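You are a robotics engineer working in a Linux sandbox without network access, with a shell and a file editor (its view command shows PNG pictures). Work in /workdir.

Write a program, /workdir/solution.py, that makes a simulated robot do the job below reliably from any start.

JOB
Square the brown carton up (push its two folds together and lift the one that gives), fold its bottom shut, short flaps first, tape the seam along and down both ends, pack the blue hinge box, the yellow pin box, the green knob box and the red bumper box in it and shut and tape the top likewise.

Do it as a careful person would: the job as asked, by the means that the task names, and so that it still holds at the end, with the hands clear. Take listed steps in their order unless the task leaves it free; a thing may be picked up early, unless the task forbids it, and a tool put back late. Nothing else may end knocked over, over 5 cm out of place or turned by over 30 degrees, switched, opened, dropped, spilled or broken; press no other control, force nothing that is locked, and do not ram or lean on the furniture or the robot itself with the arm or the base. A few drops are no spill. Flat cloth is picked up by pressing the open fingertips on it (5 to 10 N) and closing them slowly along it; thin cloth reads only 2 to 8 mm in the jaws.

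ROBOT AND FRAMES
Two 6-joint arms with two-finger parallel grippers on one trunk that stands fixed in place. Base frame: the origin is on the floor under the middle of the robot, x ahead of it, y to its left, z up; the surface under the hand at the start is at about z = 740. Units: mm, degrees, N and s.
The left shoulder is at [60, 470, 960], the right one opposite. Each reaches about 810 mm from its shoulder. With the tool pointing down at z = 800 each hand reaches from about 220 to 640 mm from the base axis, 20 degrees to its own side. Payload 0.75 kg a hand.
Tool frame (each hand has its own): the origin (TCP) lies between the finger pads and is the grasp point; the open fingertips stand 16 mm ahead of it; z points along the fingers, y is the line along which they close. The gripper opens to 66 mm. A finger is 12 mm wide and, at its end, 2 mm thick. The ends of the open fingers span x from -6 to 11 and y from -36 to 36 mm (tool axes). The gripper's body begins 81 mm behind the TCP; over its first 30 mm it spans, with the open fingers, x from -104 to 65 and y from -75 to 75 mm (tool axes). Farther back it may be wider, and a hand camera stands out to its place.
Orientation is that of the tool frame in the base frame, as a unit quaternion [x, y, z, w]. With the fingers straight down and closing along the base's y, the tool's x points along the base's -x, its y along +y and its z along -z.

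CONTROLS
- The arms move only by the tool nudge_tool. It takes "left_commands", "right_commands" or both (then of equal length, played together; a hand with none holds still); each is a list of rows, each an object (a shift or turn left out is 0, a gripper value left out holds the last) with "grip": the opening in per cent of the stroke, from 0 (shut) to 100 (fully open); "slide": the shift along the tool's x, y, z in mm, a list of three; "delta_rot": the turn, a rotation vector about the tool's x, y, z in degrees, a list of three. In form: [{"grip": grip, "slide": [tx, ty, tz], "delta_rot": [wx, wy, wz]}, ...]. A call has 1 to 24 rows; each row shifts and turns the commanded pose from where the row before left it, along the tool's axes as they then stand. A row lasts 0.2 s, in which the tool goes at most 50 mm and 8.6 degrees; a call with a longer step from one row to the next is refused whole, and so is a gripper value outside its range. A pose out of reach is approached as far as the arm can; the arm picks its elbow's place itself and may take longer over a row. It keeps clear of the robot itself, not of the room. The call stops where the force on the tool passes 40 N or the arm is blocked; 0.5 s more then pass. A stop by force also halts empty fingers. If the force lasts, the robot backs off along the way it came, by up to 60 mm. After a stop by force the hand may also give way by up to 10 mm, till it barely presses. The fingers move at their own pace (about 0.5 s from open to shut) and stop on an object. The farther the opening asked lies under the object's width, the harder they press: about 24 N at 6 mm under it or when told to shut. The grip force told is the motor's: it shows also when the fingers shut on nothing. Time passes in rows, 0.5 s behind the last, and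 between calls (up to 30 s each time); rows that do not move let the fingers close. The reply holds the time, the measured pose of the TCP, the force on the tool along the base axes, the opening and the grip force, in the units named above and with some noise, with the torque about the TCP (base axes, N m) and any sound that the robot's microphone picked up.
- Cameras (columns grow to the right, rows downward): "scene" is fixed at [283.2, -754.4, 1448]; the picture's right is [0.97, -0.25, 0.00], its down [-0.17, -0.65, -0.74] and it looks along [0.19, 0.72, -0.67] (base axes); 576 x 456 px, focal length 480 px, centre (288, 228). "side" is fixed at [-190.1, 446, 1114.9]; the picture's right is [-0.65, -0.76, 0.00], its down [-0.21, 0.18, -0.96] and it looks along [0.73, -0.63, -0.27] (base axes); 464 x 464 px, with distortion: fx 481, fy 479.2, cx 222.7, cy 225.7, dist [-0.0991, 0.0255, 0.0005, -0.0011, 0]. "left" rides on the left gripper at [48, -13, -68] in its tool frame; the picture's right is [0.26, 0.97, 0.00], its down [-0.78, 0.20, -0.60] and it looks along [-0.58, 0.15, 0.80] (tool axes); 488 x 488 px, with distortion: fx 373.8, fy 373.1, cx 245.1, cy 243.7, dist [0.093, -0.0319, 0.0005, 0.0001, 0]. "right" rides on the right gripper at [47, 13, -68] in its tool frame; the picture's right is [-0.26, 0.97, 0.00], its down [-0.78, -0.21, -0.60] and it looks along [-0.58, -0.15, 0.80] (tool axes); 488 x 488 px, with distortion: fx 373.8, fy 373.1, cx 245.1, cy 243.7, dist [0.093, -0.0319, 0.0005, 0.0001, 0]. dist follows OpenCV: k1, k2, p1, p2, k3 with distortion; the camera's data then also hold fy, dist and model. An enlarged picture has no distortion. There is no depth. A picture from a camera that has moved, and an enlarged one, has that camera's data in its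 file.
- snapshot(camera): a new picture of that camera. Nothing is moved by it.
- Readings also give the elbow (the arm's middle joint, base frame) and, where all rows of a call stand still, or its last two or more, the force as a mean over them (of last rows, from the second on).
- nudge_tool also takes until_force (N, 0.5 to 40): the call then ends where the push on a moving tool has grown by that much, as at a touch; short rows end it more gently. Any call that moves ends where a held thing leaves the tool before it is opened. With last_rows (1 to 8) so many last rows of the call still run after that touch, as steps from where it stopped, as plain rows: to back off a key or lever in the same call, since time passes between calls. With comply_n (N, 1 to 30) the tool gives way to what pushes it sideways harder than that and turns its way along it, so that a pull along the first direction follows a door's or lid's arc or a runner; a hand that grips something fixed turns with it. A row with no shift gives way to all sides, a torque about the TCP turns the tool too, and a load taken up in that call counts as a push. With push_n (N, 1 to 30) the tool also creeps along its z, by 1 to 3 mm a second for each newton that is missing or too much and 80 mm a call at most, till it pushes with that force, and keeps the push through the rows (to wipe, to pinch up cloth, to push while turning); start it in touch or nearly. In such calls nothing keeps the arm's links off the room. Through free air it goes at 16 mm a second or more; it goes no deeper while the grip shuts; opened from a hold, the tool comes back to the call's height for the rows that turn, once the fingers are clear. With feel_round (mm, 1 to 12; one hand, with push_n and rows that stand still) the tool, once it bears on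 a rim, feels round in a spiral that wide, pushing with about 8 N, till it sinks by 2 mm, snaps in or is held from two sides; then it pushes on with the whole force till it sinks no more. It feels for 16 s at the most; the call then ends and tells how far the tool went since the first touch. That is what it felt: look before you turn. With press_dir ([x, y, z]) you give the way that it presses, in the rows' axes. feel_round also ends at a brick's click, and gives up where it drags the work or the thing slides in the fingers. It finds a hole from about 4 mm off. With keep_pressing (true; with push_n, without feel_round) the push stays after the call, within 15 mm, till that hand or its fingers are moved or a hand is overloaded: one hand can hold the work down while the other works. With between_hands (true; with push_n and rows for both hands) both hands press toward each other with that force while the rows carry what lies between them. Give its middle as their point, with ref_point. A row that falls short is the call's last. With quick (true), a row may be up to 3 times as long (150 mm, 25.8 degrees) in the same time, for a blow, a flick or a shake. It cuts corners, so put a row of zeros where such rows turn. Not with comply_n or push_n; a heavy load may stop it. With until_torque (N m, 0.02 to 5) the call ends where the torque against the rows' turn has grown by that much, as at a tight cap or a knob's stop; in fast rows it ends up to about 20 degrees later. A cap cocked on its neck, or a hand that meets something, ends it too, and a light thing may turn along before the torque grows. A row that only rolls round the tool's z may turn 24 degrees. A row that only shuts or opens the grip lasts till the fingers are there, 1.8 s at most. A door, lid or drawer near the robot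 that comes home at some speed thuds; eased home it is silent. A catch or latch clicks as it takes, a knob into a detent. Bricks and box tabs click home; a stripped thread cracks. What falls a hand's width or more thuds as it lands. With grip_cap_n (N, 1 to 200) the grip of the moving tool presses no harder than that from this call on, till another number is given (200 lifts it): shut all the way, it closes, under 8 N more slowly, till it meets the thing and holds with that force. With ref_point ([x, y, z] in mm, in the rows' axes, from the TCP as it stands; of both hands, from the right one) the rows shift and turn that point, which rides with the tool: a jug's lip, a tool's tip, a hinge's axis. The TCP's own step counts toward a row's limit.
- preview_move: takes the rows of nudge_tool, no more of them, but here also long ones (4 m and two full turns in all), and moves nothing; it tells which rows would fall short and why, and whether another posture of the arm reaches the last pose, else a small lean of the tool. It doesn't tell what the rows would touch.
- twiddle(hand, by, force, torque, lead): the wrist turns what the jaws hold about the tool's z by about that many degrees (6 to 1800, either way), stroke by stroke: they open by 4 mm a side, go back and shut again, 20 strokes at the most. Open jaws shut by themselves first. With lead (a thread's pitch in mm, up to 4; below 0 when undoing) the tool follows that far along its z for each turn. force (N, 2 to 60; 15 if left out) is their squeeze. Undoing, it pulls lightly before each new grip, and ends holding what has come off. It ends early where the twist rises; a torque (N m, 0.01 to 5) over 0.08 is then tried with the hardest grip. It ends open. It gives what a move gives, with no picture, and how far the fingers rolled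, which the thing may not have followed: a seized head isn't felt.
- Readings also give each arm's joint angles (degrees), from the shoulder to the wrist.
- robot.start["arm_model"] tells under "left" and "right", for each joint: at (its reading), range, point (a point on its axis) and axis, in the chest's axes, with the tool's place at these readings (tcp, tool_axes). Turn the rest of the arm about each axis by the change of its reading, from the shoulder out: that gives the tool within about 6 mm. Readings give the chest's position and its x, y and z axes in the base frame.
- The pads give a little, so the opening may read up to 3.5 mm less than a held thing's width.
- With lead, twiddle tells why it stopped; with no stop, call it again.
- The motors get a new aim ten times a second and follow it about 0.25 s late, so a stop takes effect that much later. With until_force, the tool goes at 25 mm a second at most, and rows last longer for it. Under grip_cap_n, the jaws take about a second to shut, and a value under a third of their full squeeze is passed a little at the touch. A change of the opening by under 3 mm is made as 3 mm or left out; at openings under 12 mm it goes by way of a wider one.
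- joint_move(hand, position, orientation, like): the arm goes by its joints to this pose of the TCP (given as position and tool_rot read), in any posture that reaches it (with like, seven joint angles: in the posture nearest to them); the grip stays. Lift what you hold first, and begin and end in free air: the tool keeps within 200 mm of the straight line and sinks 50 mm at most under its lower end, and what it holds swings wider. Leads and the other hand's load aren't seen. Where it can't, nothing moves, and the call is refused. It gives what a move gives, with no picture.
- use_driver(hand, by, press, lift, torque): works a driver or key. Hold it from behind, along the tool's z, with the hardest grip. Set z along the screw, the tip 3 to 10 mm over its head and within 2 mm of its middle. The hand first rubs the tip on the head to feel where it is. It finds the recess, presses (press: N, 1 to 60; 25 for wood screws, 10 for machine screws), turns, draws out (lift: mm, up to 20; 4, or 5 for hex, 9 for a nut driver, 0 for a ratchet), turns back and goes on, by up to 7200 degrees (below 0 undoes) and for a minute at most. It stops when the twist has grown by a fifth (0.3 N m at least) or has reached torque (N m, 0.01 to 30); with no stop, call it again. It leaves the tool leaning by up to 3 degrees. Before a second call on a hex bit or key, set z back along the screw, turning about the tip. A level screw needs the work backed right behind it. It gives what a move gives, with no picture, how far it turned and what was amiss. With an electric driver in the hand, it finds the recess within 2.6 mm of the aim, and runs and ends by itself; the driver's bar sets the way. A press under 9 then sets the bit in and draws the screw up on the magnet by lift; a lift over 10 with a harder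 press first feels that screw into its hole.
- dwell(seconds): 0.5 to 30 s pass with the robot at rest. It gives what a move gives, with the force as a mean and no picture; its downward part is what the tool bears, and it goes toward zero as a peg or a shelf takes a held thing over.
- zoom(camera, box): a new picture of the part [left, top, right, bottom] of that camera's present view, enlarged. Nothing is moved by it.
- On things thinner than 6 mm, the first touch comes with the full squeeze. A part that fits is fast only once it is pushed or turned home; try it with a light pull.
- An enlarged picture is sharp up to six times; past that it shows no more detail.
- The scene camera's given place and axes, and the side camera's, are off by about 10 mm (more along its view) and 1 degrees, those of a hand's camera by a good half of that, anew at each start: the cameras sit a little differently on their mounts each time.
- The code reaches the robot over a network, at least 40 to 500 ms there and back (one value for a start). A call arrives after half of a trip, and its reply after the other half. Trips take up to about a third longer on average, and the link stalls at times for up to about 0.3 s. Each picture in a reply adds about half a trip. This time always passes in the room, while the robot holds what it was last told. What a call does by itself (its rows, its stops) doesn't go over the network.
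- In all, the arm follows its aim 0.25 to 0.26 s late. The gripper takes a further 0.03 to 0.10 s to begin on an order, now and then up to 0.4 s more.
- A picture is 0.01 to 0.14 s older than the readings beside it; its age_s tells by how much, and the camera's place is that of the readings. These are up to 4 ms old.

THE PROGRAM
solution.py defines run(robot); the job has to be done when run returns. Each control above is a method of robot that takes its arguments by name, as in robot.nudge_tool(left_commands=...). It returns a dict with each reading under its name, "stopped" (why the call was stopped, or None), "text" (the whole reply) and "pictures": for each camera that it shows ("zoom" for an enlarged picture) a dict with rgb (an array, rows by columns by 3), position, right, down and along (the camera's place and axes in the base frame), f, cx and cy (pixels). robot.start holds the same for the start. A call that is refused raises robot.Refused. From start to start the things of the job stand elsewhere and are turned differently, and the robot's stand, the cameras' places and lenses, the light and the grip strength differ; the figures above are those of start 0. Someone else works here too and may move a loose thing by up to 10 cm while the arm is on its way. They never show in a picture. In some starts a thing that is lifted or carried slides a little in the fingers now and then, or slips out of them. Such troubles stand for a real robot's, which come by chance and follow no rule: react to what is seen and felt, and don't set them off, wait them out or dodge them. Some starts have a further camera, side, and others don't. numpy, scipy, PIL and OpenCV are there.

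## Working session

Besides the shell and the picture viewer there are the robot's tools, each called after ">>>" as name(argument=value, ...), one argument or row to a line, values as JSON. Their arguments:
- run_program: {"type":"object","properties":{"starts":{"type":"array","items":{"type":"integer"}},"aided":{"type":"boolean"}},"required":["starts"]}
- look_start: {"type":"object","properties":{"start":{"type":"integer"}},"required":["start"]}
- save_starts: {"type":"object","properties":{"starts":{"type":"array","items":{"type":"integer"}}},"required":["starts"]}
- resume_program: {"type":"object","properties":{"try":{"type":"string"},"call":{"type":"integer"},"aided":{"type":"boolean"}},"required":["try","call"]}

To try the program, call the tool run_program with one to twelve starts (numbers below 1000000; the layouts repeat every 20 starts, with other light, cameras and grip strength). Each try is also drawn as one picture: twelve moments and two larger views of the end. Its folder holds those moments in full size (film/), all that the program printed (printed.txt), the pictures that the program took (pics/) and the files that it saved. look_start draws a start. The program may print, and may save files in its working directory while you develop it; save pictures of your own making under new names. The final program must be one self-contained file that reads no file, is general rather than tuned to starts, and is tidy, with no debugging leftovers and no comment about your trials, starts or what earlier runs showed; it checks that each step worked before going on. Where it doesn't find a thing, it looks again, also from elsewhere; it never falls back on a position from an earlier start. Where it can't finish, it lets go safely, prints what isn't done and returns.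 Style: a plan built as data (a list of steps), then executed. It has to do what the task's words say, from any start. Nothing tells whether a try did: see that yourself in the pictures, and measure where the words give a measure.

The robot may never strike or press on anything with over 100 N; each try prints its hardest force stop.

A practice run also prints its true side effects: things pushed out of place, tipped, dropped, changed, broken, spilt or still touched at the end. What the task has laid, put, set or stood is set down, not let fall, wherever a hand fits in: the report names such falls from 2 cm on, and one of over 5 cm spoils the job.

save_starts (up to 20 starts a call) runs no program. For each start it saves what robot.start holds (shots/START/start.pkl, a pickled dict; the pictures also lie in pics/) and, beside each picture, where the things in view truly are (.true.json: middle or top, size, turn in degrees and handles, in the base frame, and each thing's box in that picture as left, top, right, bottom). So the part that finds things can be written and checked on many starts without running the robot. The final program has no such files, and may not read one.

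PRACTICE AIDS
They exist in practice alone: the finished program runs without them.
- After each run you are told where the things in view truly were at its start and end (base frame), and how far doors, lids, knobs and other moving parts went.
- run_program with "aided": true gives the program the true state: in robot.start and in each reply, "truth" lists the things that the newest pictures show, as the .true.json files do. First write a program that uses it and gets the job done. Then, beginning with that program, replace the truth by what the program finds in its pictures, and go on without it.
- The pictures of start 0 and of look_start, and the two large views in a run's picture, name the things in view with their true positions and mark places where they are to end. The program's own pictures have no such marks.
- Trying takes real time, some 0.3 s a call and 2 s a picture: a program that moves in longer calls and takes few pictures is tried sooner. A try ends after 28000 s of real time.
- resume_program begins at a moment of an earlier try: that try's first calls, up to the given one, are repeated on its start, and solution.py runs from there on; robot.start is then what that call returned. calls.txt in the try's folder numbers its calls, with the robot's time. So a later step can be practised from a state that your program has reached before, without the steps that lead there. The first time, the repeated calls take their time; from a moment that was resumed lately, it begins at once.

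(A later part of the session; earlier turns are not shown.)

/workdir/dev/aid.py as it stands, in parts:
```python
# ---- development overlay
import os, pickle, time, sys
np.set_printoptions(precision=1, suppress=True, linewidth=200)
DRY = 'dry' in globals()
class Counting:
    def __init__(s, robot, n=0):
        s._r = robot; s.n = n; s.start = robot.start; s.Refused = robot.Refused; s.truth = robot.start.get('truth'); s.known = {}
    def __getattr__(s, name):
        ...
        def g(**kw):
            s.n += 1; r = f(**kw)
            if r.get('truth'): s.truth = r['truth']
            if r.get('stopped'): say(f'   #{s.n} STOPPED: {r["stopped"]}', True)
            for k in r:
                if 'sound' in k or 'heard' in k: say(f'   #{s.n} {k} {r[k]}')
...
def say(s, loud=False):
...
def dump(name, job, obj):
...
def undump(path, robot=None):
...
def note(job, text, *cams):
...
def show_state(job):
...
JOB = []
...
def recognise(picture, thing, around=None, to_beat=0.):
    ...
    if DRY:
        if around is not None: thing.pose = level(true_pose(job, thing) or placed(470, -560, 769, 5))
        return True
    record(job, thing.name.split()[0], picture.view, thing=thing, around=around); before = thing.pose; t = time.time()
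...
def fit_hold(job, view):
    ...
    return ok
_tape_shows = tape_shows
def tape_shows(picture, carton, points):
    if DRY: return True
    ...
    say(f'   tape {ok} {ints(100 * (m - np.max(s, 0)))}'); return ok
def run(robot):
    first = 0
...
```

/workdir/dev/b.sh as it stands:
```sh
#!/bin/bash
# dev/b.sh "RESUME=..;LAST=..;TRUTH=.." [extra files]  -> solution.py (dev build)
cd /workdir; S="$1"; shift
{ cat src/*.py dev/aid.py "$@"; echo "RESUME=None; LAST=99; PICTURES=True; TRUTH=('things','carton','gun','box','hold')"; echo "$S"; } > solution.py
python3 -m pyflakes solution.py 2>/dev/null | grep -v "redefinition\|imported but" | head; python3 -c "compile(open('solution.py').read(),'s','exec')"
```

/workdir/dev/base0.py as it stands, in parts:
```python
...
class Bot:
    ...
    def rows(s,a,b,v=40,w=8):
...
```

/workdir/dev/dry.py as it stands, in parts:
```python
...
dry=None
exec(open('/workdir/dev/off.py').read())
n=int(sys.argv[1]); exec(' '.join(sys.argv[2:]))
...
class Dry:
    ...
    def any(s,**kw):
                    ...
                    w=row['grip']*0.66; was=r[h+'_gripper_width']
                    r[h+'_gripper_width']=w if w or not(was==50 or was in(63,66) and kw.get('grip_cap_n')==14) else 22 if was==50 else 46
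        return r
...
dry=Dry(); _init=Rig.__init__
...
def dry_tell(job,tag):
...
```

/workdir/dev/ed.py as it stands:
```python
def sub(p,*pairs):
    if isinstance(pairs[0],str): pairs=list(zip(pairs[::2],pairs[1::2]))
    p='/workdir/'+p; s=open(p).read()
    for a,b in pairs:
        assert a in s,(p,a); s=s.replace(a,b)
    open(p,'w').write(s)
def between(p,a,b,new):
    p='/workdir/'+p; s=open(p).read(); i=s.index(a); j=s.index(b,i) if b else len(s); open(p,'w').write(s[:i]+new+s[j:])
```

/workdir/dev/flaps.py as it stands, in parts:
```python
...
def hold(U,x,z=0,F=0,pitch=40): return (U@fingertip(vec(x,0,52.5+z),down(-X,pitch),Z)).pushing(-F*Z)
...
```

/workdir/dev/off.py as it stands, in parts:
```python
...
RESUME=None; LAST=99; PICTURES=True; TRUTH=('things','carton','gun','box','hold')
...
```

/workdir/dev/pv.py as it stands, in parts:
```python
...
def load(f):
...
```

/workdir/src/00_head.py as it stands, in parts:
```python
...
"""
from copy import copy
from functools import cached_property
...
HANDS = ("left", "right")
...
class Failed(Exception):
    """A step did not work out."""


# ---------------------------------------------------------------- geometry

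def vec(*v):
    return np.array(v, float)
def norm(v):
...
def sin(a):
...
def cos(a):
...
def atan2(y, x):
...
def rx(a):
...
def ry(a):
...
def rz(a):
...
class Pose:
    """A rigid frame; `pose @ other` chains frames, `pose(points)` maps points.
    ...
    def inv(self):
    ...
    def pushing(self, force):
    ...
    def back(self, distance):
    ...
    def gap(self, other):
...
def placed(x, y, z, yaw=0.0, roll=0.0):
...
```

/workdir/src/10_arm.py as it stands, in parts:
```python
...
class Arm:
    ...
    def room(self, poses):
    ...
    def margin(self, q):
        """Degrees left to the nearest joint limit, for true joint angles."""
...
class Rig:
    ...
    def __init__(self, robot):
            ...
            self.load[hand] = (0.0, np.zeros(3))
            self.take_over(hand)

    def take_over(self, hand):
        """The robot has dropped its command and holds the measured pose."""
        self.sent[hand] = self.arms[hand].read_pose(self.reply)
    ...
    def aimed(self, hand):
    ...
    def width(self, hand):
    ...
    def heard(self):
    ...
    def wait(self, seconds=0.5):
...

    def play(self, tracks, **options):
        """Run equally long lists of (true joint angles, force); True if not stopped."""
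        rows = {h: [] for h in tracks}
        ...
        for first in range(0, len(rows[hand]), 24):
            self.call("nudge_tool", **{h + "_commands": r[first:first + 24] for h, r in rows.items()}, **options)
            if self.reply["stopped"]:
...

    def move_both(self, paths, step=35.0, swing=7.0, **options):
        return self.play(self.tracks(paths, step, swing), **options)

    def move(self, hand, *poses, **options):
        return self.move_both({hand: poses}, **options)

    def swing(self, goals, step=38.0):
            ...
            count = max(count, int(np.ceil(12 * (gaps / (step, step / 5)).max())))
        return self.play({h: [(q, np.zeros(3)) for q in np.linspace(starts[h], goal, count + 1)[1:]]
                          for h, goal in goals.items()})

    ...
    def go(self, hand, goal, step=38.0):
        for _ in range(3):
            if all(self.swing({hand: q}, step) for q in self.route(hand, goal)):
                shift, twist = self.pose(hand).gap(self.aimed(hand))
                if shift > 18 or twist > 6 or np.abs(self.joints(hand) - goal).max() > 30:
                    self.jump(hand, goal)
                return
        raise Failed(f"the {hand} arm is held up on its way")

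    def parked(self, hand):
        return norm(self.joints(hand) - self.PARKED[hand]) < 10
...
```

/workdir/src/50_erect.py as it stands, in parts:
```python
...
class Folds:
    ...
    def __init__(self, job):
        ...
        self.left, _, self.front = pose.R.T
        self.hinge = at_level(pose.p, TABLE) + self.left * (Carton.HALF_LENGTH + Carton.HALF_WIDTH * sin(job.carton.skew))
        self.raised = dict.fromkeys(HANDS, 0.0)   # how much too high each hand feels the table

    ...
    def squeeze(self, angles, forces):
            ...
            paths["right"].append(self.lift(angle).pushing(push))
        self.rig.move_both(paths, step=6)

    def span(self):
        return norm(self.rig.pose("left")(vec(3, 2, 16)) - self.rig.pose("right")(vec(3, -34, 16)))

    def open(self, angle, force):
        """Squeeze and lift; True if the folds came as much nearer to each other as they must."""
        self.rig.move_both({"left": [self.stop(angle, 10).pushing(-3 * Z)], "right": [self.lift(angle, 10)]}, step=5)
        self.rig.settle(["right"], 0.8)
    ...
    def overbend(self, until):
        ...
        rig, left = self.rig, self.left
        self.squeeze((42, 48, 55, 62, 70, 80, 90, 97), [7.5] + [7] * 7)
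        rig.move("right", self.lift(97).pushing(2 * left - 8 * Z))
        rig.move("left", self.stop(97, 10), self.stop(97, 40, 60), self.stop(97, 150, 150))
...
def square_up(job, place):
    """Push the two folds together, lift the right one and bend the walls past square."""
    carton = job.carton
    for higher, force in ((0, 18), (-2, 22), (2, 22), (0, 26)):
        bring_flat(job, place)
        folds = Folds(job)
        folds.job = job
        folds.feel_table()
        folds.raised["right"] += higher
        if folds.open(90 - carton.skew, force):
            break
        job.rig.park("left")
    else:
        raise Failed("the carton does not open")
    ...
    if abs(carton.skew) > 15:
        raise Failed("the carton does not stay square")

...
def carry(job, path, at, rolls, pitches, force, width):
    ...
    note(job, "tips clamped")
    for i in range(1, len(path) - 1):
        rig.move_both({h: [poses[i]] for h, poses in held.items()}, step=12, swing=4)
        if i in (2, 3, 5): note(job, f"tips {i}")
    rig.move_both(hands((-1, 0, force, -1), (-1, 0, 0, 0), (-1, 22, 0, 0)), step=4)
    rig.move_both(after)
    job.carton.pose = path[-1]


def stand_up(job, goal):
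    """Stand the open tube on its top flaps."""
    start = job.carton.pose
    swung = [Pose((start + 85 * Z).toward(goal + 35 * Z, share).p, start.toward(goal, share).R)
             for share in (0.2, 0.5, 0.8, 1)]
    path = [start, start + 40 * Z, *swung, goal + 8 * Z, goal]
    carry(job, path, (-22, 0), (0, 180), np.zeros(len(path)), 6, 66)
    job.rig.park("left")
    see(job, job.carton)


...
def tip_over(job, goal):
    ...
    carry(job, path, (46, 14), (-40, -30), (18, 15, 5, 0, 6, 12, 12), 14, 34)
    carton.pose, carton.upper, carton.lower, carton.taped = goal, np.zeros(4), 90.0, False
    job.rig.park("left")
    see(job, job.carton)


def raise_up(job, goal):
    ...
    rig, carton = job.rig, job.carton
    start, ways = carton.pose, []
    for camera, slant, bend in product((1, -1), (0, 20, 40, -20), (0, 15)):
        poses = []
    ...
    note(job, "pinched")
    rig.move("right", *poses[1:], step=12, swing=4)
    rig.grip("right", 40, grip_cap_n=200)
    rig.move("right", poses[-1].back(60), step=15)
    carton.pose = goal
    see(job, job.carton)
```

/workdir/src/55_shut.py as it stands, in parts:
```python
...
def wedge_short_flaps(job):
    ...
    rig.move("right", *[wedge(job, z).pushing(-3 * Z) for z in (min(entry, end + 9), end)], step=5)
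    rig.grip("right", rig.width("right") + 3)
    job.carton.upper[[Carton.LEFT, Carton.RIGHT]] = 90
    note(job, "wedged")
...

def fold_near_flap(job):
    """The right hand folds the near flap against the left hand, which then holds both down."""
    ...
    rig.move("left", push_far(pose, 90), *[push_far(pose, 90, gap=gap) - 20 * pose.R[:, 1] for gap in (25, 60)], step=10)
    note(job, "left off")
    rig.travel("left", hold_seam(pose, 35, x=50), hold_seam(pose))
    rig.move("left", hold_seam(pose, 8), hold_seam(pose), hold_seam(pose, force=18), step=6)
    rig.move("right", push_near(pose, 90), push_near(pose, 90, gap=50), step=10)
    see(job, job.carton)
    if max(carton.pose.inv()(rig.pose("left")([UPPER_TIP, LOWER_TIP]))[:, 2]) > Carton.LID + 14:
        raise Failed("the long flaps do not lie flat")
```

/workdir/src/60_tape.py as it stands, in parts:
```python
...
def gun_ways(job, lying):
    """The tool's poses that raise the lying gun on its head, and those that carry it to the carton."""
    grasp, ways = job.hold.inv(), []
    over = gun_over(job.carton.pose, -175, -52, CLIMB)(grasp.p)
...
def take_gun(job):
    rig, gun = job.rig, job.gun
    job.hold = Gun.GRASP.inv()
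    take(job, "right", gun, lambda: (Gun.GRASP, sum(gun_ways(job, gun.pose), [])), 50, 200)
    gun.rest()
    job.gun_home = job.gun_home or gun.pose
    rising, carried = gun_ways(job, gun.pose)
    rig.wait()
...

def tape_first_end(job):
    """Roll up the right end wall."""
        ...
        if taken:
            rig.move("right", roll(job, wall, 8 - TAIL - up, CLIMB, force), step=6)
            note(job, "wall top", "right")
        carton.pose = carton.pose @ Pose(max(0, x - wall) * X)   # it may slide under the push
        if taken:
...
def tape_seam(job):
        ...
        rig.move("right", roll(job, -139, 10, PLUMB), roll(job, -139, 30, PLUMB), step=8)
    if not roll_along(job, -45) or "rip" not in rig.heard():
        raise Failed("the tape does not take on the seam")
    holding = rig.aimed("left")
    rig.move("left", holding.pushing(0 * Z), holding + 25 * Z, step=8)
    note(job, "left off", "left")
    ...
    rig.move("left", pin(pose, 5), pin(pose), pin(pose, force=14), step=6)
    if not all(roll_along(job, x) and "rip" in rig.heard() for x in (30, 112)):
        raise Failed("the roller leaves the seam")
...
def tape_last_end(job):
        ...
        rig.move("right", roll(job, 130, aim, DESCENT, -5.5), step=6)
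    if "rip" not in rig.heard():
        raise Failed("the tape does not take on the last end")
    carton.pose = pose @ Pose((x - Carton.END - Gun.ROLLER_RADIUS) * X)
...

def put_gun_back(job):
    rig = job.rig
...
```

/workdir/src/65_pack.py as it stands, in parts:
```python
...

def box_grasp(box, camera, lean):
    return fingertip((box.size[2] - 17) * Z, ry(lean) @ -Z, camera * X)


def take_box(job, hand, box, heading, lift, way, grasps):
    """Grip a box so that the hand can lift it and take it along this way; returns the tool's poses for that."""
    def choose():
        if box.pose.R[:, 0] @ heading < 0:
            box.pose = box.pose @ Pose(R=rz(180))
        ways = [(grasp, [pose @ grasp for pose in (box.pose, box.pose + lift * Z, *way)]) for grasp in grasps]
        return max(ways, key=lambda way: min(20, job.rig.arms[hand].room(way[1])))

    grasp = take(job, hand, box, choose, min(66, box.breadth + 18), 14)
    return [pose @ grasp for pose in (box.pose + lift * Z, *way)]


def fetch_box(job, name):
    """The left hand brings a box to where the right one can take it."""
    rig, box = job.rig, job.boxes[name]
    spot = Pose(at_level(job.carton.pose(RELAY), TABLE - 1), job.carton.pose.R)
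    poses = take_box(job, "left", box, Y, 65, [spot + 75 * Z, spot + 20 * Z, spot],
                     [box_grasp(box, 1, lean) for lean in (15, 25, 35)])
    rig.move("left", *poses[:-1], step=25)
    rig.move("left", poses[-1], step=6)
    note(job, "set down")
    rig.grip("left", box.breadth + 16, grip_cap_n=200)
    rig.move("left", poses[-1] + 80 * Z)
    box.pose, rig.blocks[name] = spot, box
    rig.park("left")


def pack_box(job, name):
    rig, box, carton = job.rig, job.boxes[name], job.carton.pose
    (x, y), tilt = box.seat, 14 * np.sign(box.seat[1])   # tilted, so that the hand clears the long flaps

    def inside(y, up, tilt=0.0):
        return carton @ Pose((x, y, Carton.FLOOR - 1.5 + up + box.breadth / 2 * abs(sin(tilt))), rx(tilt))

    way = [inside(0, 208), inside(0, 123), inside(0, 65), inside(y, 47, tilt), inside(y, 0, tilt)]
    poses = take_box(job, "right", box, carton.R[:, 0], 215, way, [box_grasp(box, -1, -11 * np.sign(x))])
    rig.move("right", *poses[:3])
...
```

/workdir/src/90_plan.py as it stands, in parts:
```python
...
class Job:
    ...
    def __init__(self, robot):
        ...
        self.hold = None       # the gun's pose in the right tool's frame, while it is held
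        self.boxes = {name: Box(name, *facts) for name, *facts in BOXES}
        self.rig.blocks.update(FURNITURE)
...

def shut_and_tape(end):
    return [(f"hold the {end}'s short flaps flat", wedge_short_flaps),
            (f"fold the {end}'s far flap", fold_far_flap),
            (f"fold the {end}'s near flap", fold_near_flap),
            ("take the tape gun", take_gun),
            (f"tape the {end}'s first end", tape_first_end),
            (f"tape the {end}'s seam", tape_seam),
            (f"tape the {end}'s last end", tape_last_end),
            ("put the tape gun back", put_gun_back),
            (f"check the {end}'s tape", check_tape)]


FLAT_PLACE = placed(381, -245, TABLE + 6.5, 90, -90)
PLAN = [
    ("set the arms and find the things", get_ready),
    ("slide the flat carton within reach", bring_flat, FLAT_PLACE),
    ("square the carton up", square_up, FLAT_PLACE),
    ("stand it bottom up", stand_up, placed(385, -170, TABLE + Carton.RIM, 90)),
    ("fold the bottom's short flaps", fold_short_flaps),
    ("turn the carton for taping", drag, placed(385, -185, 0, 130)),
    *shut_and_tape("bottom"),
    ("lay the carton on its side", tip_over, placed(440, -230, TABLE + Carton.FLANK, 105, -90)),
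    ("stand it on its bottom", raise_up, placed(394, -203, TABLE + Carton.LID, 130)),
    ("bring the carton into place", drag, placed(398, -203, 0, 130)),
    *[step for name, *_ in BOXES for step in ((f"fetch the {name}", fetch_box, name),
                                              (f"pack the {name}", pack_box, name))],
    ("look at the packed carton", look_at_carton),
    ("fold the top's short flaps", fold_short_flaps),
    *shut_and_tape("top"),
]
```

View /workdir/runs/088_start2/film.png

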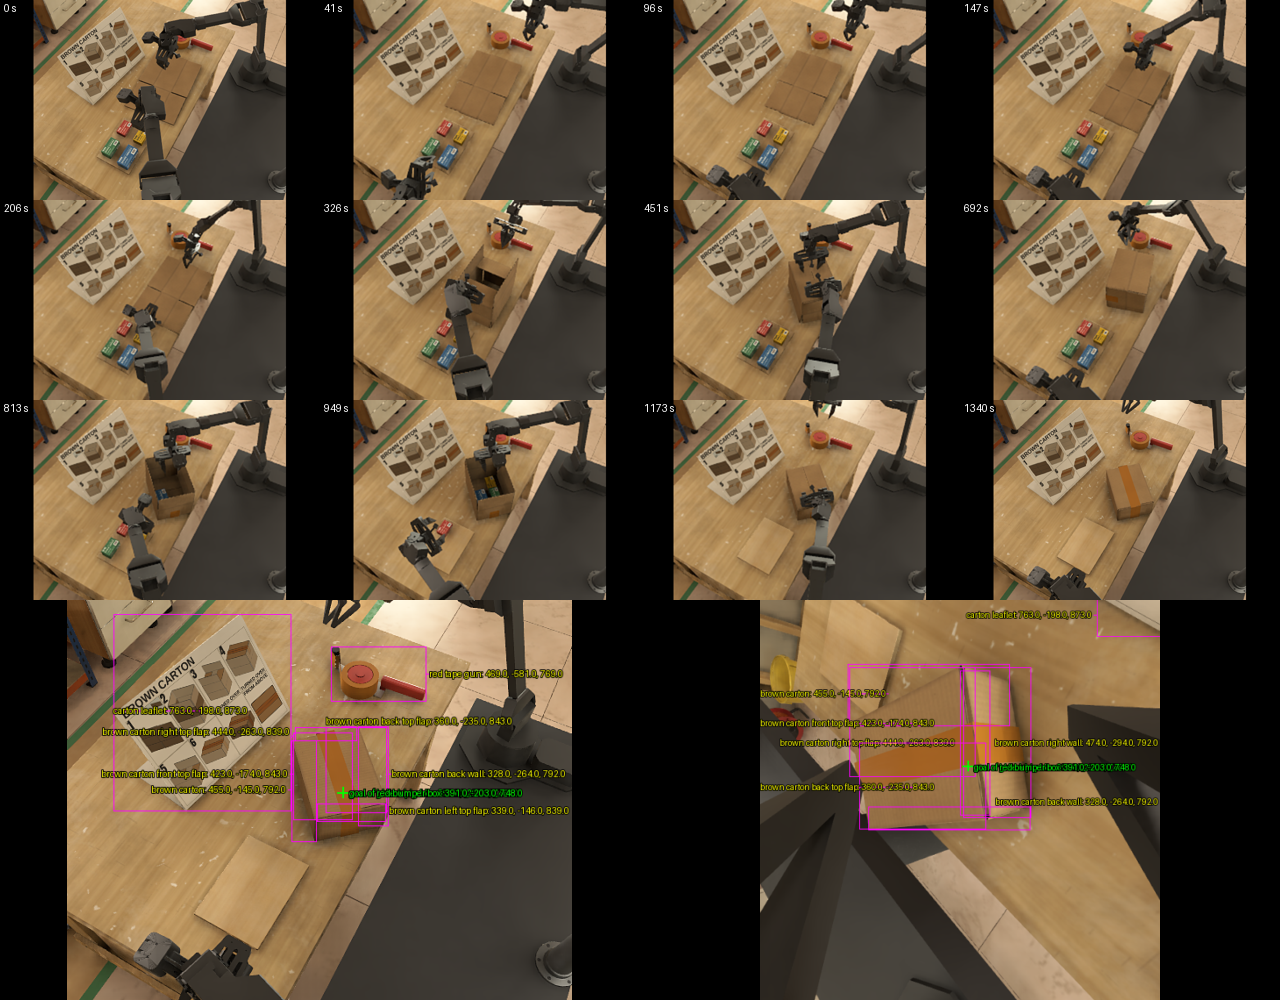

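```bash
cd /workdir; python3 - <<'E'
import sys; sys.path.insert(0,'dev')
from ed import *
# ---- stops raise
sub('src/10_arm.py','''        """Run equally long lists of (true joint angles, force); True if not stopped."""''','''        """Run equally long lists of (true joint angles, force)."""''',
'''                    self.take_over(hand)
                return False
        return True
''','''                    self.take_over(hand)
                raise Stopped(self.reply["stopped"])
''','''    def move_both(self, paths, step=35.0, swing=7.0, **options):
        return self.play(self.tracks(paths, step, swing), **options)

    def move(self, hand, *poses, **options):
        return self.move_both({hand: poses}, **options)
''','''    def move_both(self, paths, step=35.0, swing=7.0):
        self.play(self.tracks(paths, step, swing))

    def move(self, hand, *poses, **pace):
        self.move_both({hand: poses}, **pace)
''','def play(self, tracks, **options):','def play(self, tracks):',' for h, r in rows.items()}, **options)',' for h, r in rows.items()})',
'''        return self.play({h: [(q, np.zeros(3)) for q in np.linspace(starts[h], goal, count + 1)[1:]]
                          for h, goal in goals.items()})''','''        self.play({h: [(q, np.zeros(3)) for q in np.linspace(starts[h], goal, count + 1)[1:]]
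                   for h, goal in goals.items()})''',
'''        for _ in range(3):
            if all(self.swing({hand: q}, step) for q in self.route(hand, goal)):
                shift, twist = self.pose(hand).gap(self.aimed(hand))
                if shift > 18 or twist > 6 or np.abs(self.joints(hand) - goal).max() > 30:
                    self.jump(hand, goal)
                return
        raise Failed(f"the {hand} arm is held up on its way")
''','''        for q in self.route(hand, goal):
            self.swing({hand: q}, step)
        shift, twist = self.pose(hand).gap(self.aimed(hand))
        if shift > 18 or twist > 6 or np.abs(self.joints(hand) - goal).max() > 30:
            self.jump(hand, goal)
''','''    def parked(self, hand):''','''    def back_off(self, hand):
        """Stop pushing and draw the empty hand back, the way that leaves it the most room."""
        pose = self.aimed(hand).pushing(0 * Z)
        self.move(hand, pose, step=10)
        ways = [pose.back(60), pose + 60 * Z, pose.back(30) + 30 * Z]
        joints = [self.arms[hand].joints(way, self.joints(hand)) for way in ways]
        rooms = [self.clearance(hand, q)[0] if self.arms[hand].margin(q) > 3 else -np.inf for q in joints]
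        with suppress(Failed):
            self.move(hand, ways[np.argmax(rooms)], step=12)

    def parked(self, hand):''')
sub('src/00_head.py','from copy import copy','from contextlib import suppress\nfrom copy import copy','''    """A step did not work out."""
''','''    """A step did not work out."""


class Stopped(Failed):
    """The robot has cut a move short."""
''')

# ---- carrying the carton
sub('src/50_erect.py','''    for i in range(1, len(path) - 1):
        rig.move_both({h: [poses[i]] for h, poses in held.items()}, step=12, swing=4)
        if i in (2, 3, 5): note(job, f"tips {i}")
    rig.move_both(hands((-1, 0, force, -1), (-1, 0, 0, 0), (-1, 22, 0, 0)), step=4)
    rig.move_both(after)
    job.carton.pose = path[-1]
''','''    for i in range(1, len(path) - 1):
        with suppress(Stopped):   # it cannot be let go of in the air
            rig.move_both({h: [poses[i]] for h, poses in held.items()}, step=12, swing=4)
        if i in (2, 3, 5): note(job, f"tips {i}")
    rig.move_both(hands((-1, 0, force, -1), (-1, 0, 0, 0), (-1, 22, 0, 0)), step=4)
    rig.move_both(after)


def confirm(job, was):
    """See that the carton has been turned over, and does not rather lie or stand as it did."""
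    carton = job.carton
    job.rig.park("left")
    picture = look_at(job.rig, "right", corners(carton.solids() + was.solids()), [], but=(carton.name,))
    if picture and recognise(picture, was, to_beat=recognise(picture, carton)):
        vars(carton).update(vars(was))
        raise Failed("the carton has slipped from the hands")
    see(job, carton)
''','''    start = job.carton.pose
    swung = [Pose((start + 85''','''    was, start = copy(job.carton), job.carton.pose
    if not was.lying:
        return
    swung = [Pose((start + 85''','''    carry(job, path, (-22, 0), (0, 180), np.zeros(len(path)), 6, 66)
    job.rig.park("left")
    see(job, job.carton)
''','''    carry(job, path, (-22, 0), (0, 180), np.zeros(len(path)), 6, 66)
    job.carton.pose = goal
    confirm(job, was)
''','''    carton = job.carton
    start = carton.pose
    swung = [placed(''','''    carton = job.carton
    was, start = copy(carton), carton.pose
    if was.lying:
        return
    swung = [placed(''','''np.zeros(4), 90.0, False
    job.rig.park("left")
    see(job, job.carton)
''','''np.zeros(4), 90.0, False
    confirm(job, was)
''','''    start, ways = carton.pose, []
''','''    was, start, ways = copy(carton), carton.pose, []
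    if not was.lying:
        return
''','''    rig.move("right", *poses[1:], step=12, swing=4)
    rig.grip("right", 40, grip_cap_n=200)
    rig.move("right", poses[-1].back(60), step=15)
    carton.pose = goal
    see(job, job.carton)
''','''    with suppress(Stopped):
        rig.move("right", *poses[1:], step=12, swing=4)
    rig.grip("right", 40, grip_cap_n=200)
    rig.move("right", rig.aimed("right").back(60), step=15)
    carton.pose = goal
    confirm(job, was)
''','''        raise Failed("the carton does not stay square")''','''        raise Failed("the carton does not stay square")''')

# ---- shutting
sub('src/55_shut.py','''    note(job, "left off")
    rig.travel("left", hold_seam(pose, 35, x=50), hold_seam(pose))
    rig.move("left", hold_seam(pose, 8), hold_seam(pose), hold_seam(pose, force=18), step=6)
''','''    note(job, "left off")
    hold_flaps(job)
''','''def fold_near_flap(job):''','''def hold_flaps(job):
    rig, pose = job.rig, job.carton.pose
    if not job.flaps_held:
        rig.grip("left", 66)
        rig.travel("left", hold_seam(pose, 35, x=50), hold_seam(pose))
        rig.move("left", hold_seam(pose, 8), hold_seam(pose), hold_seam(pose, force=18), step=6)
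        job.flaps_held = True


def fold_near_flap(job):''','''        raise Failed("the long flaps do not lie flat")''','''        job.flaps_held = False
        raise Failed("the long flaps do not lie flat")''','''    rig.grip("right", rig.width("right") + 3)
''','''    if rig.width("right") > 63:
        raise Failed("the fingers miss the short flaps' edges")
    rig.grip("right", rig.width("right") + 3)
''')

# ---- taping
sub('src/60_tape.py','''    if not roll_along(job, -45) or "rip" not in rig.heard():
        raise Failed("the tape does not take on the seam")
    holding = rig.aimed("left")
''','''    if not (roll_along(job, -45) and unrolling(rig)):
        raise Failed("the tape does not take on the seam")
    holding, job.flaps_held = rig.aimed("left"), False
''','''and "rip" in rig.heard() for x in (30, 112))''','''and unrolling(rig) for x in (30, 112))''','''    if "rip" not in rig.heard():
        raise Failed("the tape does not take on the last end")''','''    if not unrolling(rig):
        raise Failed("the tape does not take on the last end")''','''def tape_first_end(job):''','''def unrolling(rig):
    """Whether tape was heard to come off the roll, without tearing."""
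    sounds = rig.heard()
    return "rip" in sounds and "snap" not in sounds


def tape_first_end(job):''','''            rig.move("right", roll(job, wall, 8 - TAIL - up, CLIMB, force), step=6)
''','''            rig.move("right", roll(job, wall, 8 - TAIL - up, CLIMB, force), step=6)
            rig.heard()
''')
between('src/60_tape.py','def put_gun_back','def tape_shows','''def lift_gun_off(job):
    """If the gun is at the carton, take it back over the top to the right end."""
    gun = job.carton.pose.inv() @ job.rig.aimed("right") @ job.hold
    (x, y, up), lean = gun(Gun.ROLLER) - Carton.LID * Z, atan2(-gun.R[0, 0], -gun.R[2, 0])
    if abs(x) > 195 or abs(y) > 50:
        return
    way = [(-175, max(up, -TAIL), CLIMB)] if x < -130 else [(x, 50, lean), (min(x, 100), 50, 0), (-175, 50, CLIMB)]
    if x > 130 and up < 30:
        way[:1] = [(180, up + 8, lean), (180, 40, 10)]
    job.rig.move("right", *[roll(job, *place) for place in way], step=25)


def put_gun_back(job):
    """Go back along the way that the gun came, from wherever on it the hand is."""
    rig = job.rig
    lift_gun_off(job)
    fit_hold(job, rig.look("right"))
    rising, carried = gun_ways(job, job.gun_home)
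    way = [*rising, rising[-1] + 15 * Z, *carried]
    here = np.argmin([norm(rig.aimed("right").gap(pose)) for pose in way])
    rig.point["right"] = np.zeros(3)
    if here >= len(rising):
        rig.move("right", *way[here:len(rising) - 1:-1], step=25, swing=6)
        rig.move("right", rising[-1], step=10)
    rig.load["right"], rig.held["right"] = (2.0, np.zeros(3)), []
    rig.move("right", *rising[here::-1], step=12, swing=4)
    rig.load["right"] = (0.0, np.zeros(3))
    rig.move("right", rising[0])
    note(job, "down", "right")
    rig.grip("right", 50)
    job.hold, job.gun.pose, rig.blocks[Gun.name] = None, job.gun_home, job.gun
    rig.move("right", rising[0].back(90), step=15)


def check_gun(job):
    shift, twist = see(job, job.gun).gap(job.gun_home)
    note(job, f"gun back {shift:.0f} mm {twist:.0f} deg")
    if shift > 35 or twist > 20:
        take_gun(job)
        put_gun_back(job)
        raise Failed("the tape gun did not lie where it was")


''')
sub('src/60_tape.py','''    job.hold = Gun.GRASP.inv()
    take(job, "right", gun, lambda: (Gun.GRASP, sum(gun_ways(job, gun.pose), [])), 50, 200)
    gun.rest()
''','''    take(job, "right", gun, lambda: (Gun.GRASP, sum(gun_ways(job, gun.pose), [])), 50, 200)
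    gun.rest()
    job.hold = Gun.GRASP.inv()
''','''    grasp, ways = job.hold.inv(), []''','''    grasp, ways = job.hold.inv() if job.hold else Gun.GRASP, []''')

# ---- packing
between('src/65_pack.py','def box_grasp',None,'''def box_grasp(box, camera, lean):
    return fingertip((box.size[2] - 17) * Z, ry(lean) @ -Z, camera * X)


def box_way(job, hand, box, heading, lift, way, grasps):
    """The handiest grasp on a box, and the tool's poses that lift the box and take it along this way."""
    if box.pose.R[:, 0] @ heading < 0:
        box.pose = box.pose @ Pose(R=rz(180))
    ways = [(grasp, [pose @ grasp for pose in (box.pose, box.pose + lift * Z, *way)]) for grasp in grasps]
    return max(ways, key=lambda way: min(20, job.rig.arms[hand].room(way[1])))


def way_to_relay(job, box):
    spot = Pose(at_level(job.carton.pose(RELAY), TABLE - 1), job.carton.pose.R)
    return box_way(job, "left", box, Y, 65, [spot + 75 * Z, spot + 20 * Z, spot],
                   [box_grasp(box, 1, lean) for lean in (15, 25, 35)])


def way_into_carton(job, box):
    (x, y), carton = box.seat, job.carton.pose
    tilt = 14 * np.sign(y)   # so that the hand clears the long flaps
    way = [carton @ Pose((x, y * share, Carton.FLOOR - 1.5 + up + box.breadth / 2 * abs(sin(tilt * share))), rx(tilt * share))
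           for up, share in ((208, 0), (123, 0), (65, 0), (47, 1), (0, 1))]
    return box_way(job, "right", box, carton.R[:, 0], 215, way, [box_grasp(box, -1, -11 * np.sign(x))])


def move_box(job, hand, box, find_way, paces):
    """Grip a box and take it along its way; if the hand is held up, it puts the box back. Returns the way."""
    rig = job.rig
    grasp = take(job, hand, box, lambda: find_way(job, box), min(66, box.breadth + 18), 14)
    way = find_way(job, box)[1]
    try:
        for reached, (pose, step) in enumerate(zip(way[1:], paces)):
            rig.move(hand, pose, step=step, swing=4 + step / 12)
            if rig.width(hand) < box.breadth - 8:
                raise Failed(f"the {box.name} has slipped out")
            if step > paces[min(reached + 1, len(paces) - 1)]:
                rig.settle([hand], 1.5)
        note(job, "set down")
    except Failed:
        if rig.width(hand) > box.breadth - 8:
            rig.move(hand, *way[reached::-1], step=15, swing=5)
        raise
    finally:
        box.pose, rig.blocks[box.name] = rig.pose(hand) @ grasp.inv(), box
        box.rest()
        rig.grip(hand, box.breadth + 8, grip_cap_n=200)
    return way


def fetch_box(job, name):
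    """The left hand brings a box to where the right one can take it."""
    rig, box = job.rig, job.boxes[name]
    if rig.arms["right"].room(way_into_carton(job, box)[1]) < 5:
        way = move_box(job, "left", box, way_to_relay, (25, 25, 25, 6))
        rig.move("left", way[-1] + 80 * Z, step=25)
        rig.park("left")


def pack_box(job, name):
    rig, box = job.rig, job.boxes[name]
    way = move_box(job, "right", box, way_into_carton, (35, 35, 35, 10, 10, 10))
    rig.move("right", *way[:1:-1], step=15, swing=5)
    del rig.blocks[name]
    note(job, "out")
''')
sub('src/65_pack.py','''    rig.move("right", *way[:1:-1], step=15, swing=5)
    del rig.blocks[name]
''','''    del rig.blocks[name]
    rig.move("right", *way[:1:-1], step=15, swing=5)
''')

# ---- plan
sub('src/90_plan.py','''        self.boxes = {''','''        self.flaps_held = False   # by the left hand, till the tape holds them
        self.boxes = {''')
between('src/90_plan.py','def shut_and_tape',None,'''def shut_and_tape(end):
    return [[(f"hold the {end}'s short flaps flat", wedge_short_flaps),
             (f"fold the {end}'s far flap", fold_far_flap),
             (f"fold the {end}'s near flap", fold_near_flap)],
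            [(f"hold the {end} shut", hold_flaps),
             ("take the tape gun", take_gun),
             (f"tape the {end}'s first end", tape_first_end),
             (f"tape the {end}'s seam", tape_seam),
             (f"tape the {end}'s last end", tape_last_end),
             ("put the tape gun back", put_gun_back),
             (f"check the {end}'s tape", check_tape)],
            [("see that the tape gun lies where it did", check_gun)]]


FLAT_PLACE = placed(381, -245, TABLE + 6.5, 90, -90)
ATTEMPTS = 4

# Stages of steps (what, function, arguments); when a step fails, its stage is begun again.
PLAN = [
    [("set the arms and find the things", get_ready)],
    [("square the carton up", square_up, FLAT_PLACE)],
    [("stand it bottom up", stand_up, placed(385, -170, TABLE + Carton.RIM, 90))],
    [("fold the bottom's short flaps", fold_short_flaps)],
    [("turn the carton for taping", drag, placed(385, -185, 0, 130))],
    *shut_and_tape("bottom"),
    [("lay the carton on its side", tip_over, placed(440, -230, TABLE + Carton.FLANK, 105, -90))],
    [("stand it on its bottom", raise_up, placed(394, -203, TABLE + Carton.LID, 130))],
    [("bring the carton into place", drag, placed(398, -203, 0, 130))],
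    *[[(f"fetch the {name}", fetch_box, name), (f"pack the {name}", pack_box, name)] for name, *_ in BOXES],
    [("look at the packed carton", look_at_carton), ("fold the top's short flaps", fold_short_flaps)],
    *shut_and_tape("top"),
]


def let_go(job):
    """Put the gun back and draw the hands away; the left one stays if the flaps need it."""
    rig = job.rig
    if job.hold and rig.width("right") > Gun.breadth - 8:
        with suppress(Failed):
            put_gun_back(job)
    elif job.hold:
        job.hold, job.gun.pose, rig.blocks[Gun.name] = None, rig.pose("right") @ job.hold, job.gun
        job.gun.rest()
        rig.load["right"], rig.held["right"], rig.point["right"] = (0.0, np.zeros(3)), [], np.zeros(3)
    for hand, busy in (("right", job.hold), ("left", job.flaps_held)):
        if not busy and not rig.parked(hand):
            with suppress(Failed):
                rig.grip(hand, max(40, rig.width(hand) - 12 * (50 < rig.width(hand) < 62)), grip_cap_n=200)
                rig.back_off(hand)
                rig.park(hand)


def attempt(job, stage, again):
    """Go through a stage's steps; True if they all worked."""
    what = "look at the carton"
    try:
        if again and Carton.name in job.rig.blocks:
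            look_at_carton(job)
        for what, step, *arguments in stage:
            step(job, *arguments)
    except (Failed, job.rig.robot.Refused) as why:
        print(f"Could not {what}: {why}.")
        let_go(job)
        return False
    return True


def run(robot):
    job = Job(robot)
    for number, stage in enumerate(PLAN):
        if not any(attempt(job, stage, again) for again in range(ATTEMPTS)):
            job.flaps_held = False
            let_go(job)
            print("Not done:", "; ".join(what for stage in PLAN[number:] for what, *_ in stage))
            return
    print("Done: the carton is packed and taped at both ends.")
''')
E
python3 - <<'E'
import sys; sys.path.insert(0,'/workdir/dev')
from ed import *
between('dev/aid.py','def run(robot):',None,'''class Enough(Exception): pass
_run, _let_go, _PLAN = run, let_go, PLAN
def let_go(job):
    say(f'#{job.rig.robot.n} let go'); note(job, 'failed')
    if not DRY: dump(f'f{job.rig.robot.n}.ck', job, (job, NOW[0], 'fail'))
    if DRY or len(FAILS) > MAXFAIL: raise Enough
    _let_go(job); note(job, 'let go done')
NOW = [0]; FAILS = []; MAXFAIL = 3
def run(robot):
    global PLAN, Job
    first, failed = 0, ()
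    if RESUME:
        job, first, *failed = undump(f'/workdir/runs/{RESUME}.ck', robot); job.rig.robot.truth = job.rig.reply.get('truth')
        if DRY: dry.rig = job.rig
    else: job = Job(Counting(robot))
    JOB[:] = [job]
    exec(globals().get('PATCH', ''))
    first = globals().get('FIRST', first); skip = [first]
    def wrapped(i, what, step):
        def f(job, *arguments):
            if i < skip[0]: return
            skip[0] = 0; NOW[0] = i
            if failed: failed.clear(); raise Failed('resumed')
            if i >= LAST: raise Enough
            say(f'== {i} {what}'); t = time.time(); job.rig.robot.peak = 0
            try: step(job, *arguments)
            except (Failed, robot.Refused) as why:
                FAILS.append(i); say(f'FAILED {i} {what} at #{job.rig.robot.n}: {why}')
                if DRY: print('FAILED', i, what, why)
                raise
            if DRY: return dry_tell(job, f'{i} {what}')
            job.rig.wait(); dump(f'{i + 1:02d}.ck', job, (job, i + 1))
            say(f'-- {i + 1:02d}.ck call {job.rig.robot.n} {time.time() - t:.0f}s peak{job.rig.robot.peak:.0f} {show_state(job)}')
        return f
    count = iter(range(999)); PLAN = [[(what, wrapped(next(count), what, step), *a) for what, step, *a in stage] for stage in _PLAN]
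    cls = Job
    class Job_:
        def __new__(c, robot): globals()['Job'] = cls; return job
    Job = Job_
    try: _run(robot)
    except Enough: pass
    print('end', job.rig.robot.n, show_state(job))
''')
sub('dev/aid.py',"            if r.get('truth'): s.truth = r['truth']\n","            if r.get('truth'): s.truth = r['truth']\n            s.peak = max([s.peak] + [norm(r[h + '_wrist_force']) for h in HANDS if h + '_wrist_force' in r])\n","s.known = {}","s.peak = 0","import os, pickle, time, sys","import os, pickle, time, sys, warnings\nwarnings.filterwarnings('ignore', 'Optimal')")
E
sed -i 's/else 22 if was==50 else 46/else 22 if was==50 else 46\n                    if w==66 and was==36: r[h+"_gripper_width"]=55/' dev/dry.py
dev/b.sh ""; python3 dev/dry.py 5 2>&1 | tail -45
```

```text
0 set the arms and find the things l: n151 m8 s43 c99 ; r: n116 m17 s33 c99 ; 0s
1 square the carton up             r: n178 m16 s34 c38 ; l: n145 m7 s17 c3 yello; 1s
FAILED 2 stand it bottom up the carton has slipped from the hands
Could not stand it bottom up: the carton has slipped from the hands.
end 102 [406, -260, 747] yaw73 k88 u[0, 0, 0, 0]
```

```bash
cd /workdir; python3 - <<'E'
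import sys; sys.path.insert(0,'/workdir/dev')
from ed import *
sub('dev/aid.py',"placed(470, -560, 769, 5))\n        return True","placed(470, -560, 769, 5))\n        return 0 if to_beat else 0.5")
sub('src/50_erect.py','''        self.hinge = at_level(pose.p, TABLE) + self.left * (Carton.HALF_LENGTH + Carton.HALF_WIDTH * sin(job.carton.skew))
''','''        self.angle = 90 - job.carton.skew
        self.hinge = at_level(pose.p, TABLE) + self.left * (Carton.HALF_LENGTH + Carton.HALF_WIDTH * cos(self.angle))
        self.hinge += self.hinge - self.low_fold(self.angle)
''','''        self.rig.move_both(paths, step=6)

    def span''','''        self.rig.move_both(paths, step=6)
        self.angle = angles[-1]

    def span''','''    def open(self, angle, force):
        """Squeeze and lift; True if the folds came as much nearer to each other as they must."""
''','''    def open(self, force):
        """Squeeze and lift; True if the folds came as much nearer to each other as they must."""
        angle = self.angle
''','''        self.squeeze((42, 48, 55, 62, 70, 80, 90, 97), [7.5] + [7] * 7)
''','''        self.squeeze([a for a in (42, 48, 55, 62, 70, 80, 90) if a > self.angle] + [97], [7] * 8)
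''','''        bring_flat(job, place)
        folds = Folds(job)''','''        if abs(carton.skew) <= 15:
            return
        if carton.skew > 70:
            bring_flat(job, place)
        folds = Folds(job)''','''        if folds.open(90 - carton.skew, force):
            break
        job.rig.park("left")
''','''        if folds.open(force if folds.angle < 12 else 10):
            break
        job.rig.park("left")
        see(job, carton)
''')
E
dev/b.sh ""; python3 dev/dry.py 5 2>&1 | tail -45
```

```text
0 set the arms and find the things l: n151 m8 s43 c99 ; r: n116 m17 s33 c99 ; 0s
1 square the carton up             r: n178 m16 s34 c38 ; l: n145 m7 s17 c3 yello; 1s
2 stand it bottom up               l: n102 m10 s1 c27 ; r: n82 m8 s92 c9 tape ; 1s
3 fold the bottom's short flaps    l: n77 m21 s45 c99 ; r: n59 m35 s51 c99 ; 0s
4 turn the carton for taping       r: n56 m25 s76 c99 ; 0s
5 hold the bottom's short flaps fl r: n28 m6 s67 c99 ; 0s
6 fold the bottom's far flap       l: n52 m9 s23 c36 ; r: n16 m6 s69 c46 ; 0s
7 fold the bottom's near flap      r: n81 m25 s74 c43 ; l: n67 m8 s1 c39 ; 1s
8 hold the bottom shut             0s
9 take the tape gun                r: n97 m19 s23 c6 tape ; 1s
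10 tape the bottom's first end     r: n38 m63 s47 c67 ; l: n28 m26 s29 c99 ; 0s
FAILED 11 tape the bottom's seam the tape does not take on the seam
Could not tape the bottom's seam: the tape does not take on the seam.
end 208 [406, -260, 747] yaw73 k88 u[0, 0, 0, 0]
```

```bash
cd /workdir; python3 - <<'E'
import sys; sys.path.insert(0,'/workdir/dev')
from ed import *
sub('dev/aid.py',"_tape_shows = tape_shows\n","if DRY: unrolling = lambda rig: True\n_tape_shows = tape_shows\n")
E
dev/b.sh ""; python3 dev/dry.py 5 2>&1 | tail -29
```

```text
13 put the tape gun back           r: n102 m27 s25 c6 tape ; 0s
14 check the bottom's tape         r: n20 m26 s35 c60 ; l: n22 m41 s62 c99 ; 0s
15 see that the tape gun lies wher r: n7 m27 s98 c99 ; 0s
16 lay the carton on its side      l: n109 m18 s0 c4 stand; r: n122 m5 s98 c19 tape ; 2s
17 stand it on its bottom          r: n77 m15 s48 c43 ; l: n1 m41 s85 c99 ; 1s
18 bring the carton into place     0s
19 fetch the blue hinge box        l: n67 m31 s37 c3 blue ; 0s
20 pack the blue hinge box         r: n69 m24 s33 c3 blue ; 0s
21 fetch the yellow pin box        l: n69 m29 s36 c3 yello; 0s
22 pack the yellow pin box         r: n71 m16 s55 c4 yello; 0s
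23 fetch the green knob box        l: n75 m26 s37 c3 green; 0s
24 pack the green knob box         r: n70 m24 s57 c4 green; 0s
25 fetch the red bumper box        l: n84 m17 s20 c2 red b; 0s
26 pack the red bumper box         r: n74 m15 s29 c4 red b; 0s
27 look at the packed carton       r: n5 m27 s82 c99 ; 0s
28 fold the top's short flaps      l: n111 m12 s21 c64 ; r: n74 m12 s70 c43 ; 1s
29 hold the top's short flaps flat r: n31 m7 s52 c99 ; 0s
30 fold the top's far flap         l: n52 m21 s19 c31 ; r: n15 m7 s54 c50 ; 0s
31 fold the top's near flap        r: n58 m20 s60 c43 ; l: n57 m18 s1 c31 ; 1s
32 hold the top shut               0s
33 take the tape gun               r: n101 m37 s16 c6 tape ; 1s
34 tape the top's first end        r: n39 m58 s31 c33 ; l: n29 m18 s23 c49 ; 0s
35 tape the top's seam             r: n37 m60 s28 c32 ; l: n35 m18 s1 c38 ; 0s
36 tape the top's last end         r: n75 m24 s43 c6 stand; l: n43 m20 s51 c22 stand; 0s
37 put the tape gun back           r: n102 m27 s16 c6 tape ; 0s
38 check the top's tape            r: n16 m32 s35 c58 ; l: n22 m41 s50 c99 ; 0s
39 see that the tape gun lies wher r: n8 m34 s91 c99 ; 0s
Done: the carton is packed and taped at both ends.
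end 572 [406, -260, 747] yaw73 k-88 u[0, 90, 90, 0]
```

```bash
cd /workdir; sed -i 's/    note(job, "out")/    note(job, "out", "right")/' src/65_pack.py; cat > dev/final.sh <<'E'
#!/bin/bash
# dev/final.sh [out] -> the self-contained program
cd /workdir; OUT=${1:-solution.py}
cat src/*.py | grep -v '^\s*\(if .*: \)\?note(\|folds.job = job' > $OUT
python3 -m pyflakes $OUT; python3 -c "compile(open('$OUT').read(),'s','exec')"; wc -l $OUT
E
chmod +x dev/final.sh; dev/final.sh tmp/final.py; grep -n "note" tmp/final.py; dev/b.sh ""
```

```text
2158 tmp/final.py
python3.13: No module named pyflakes
```

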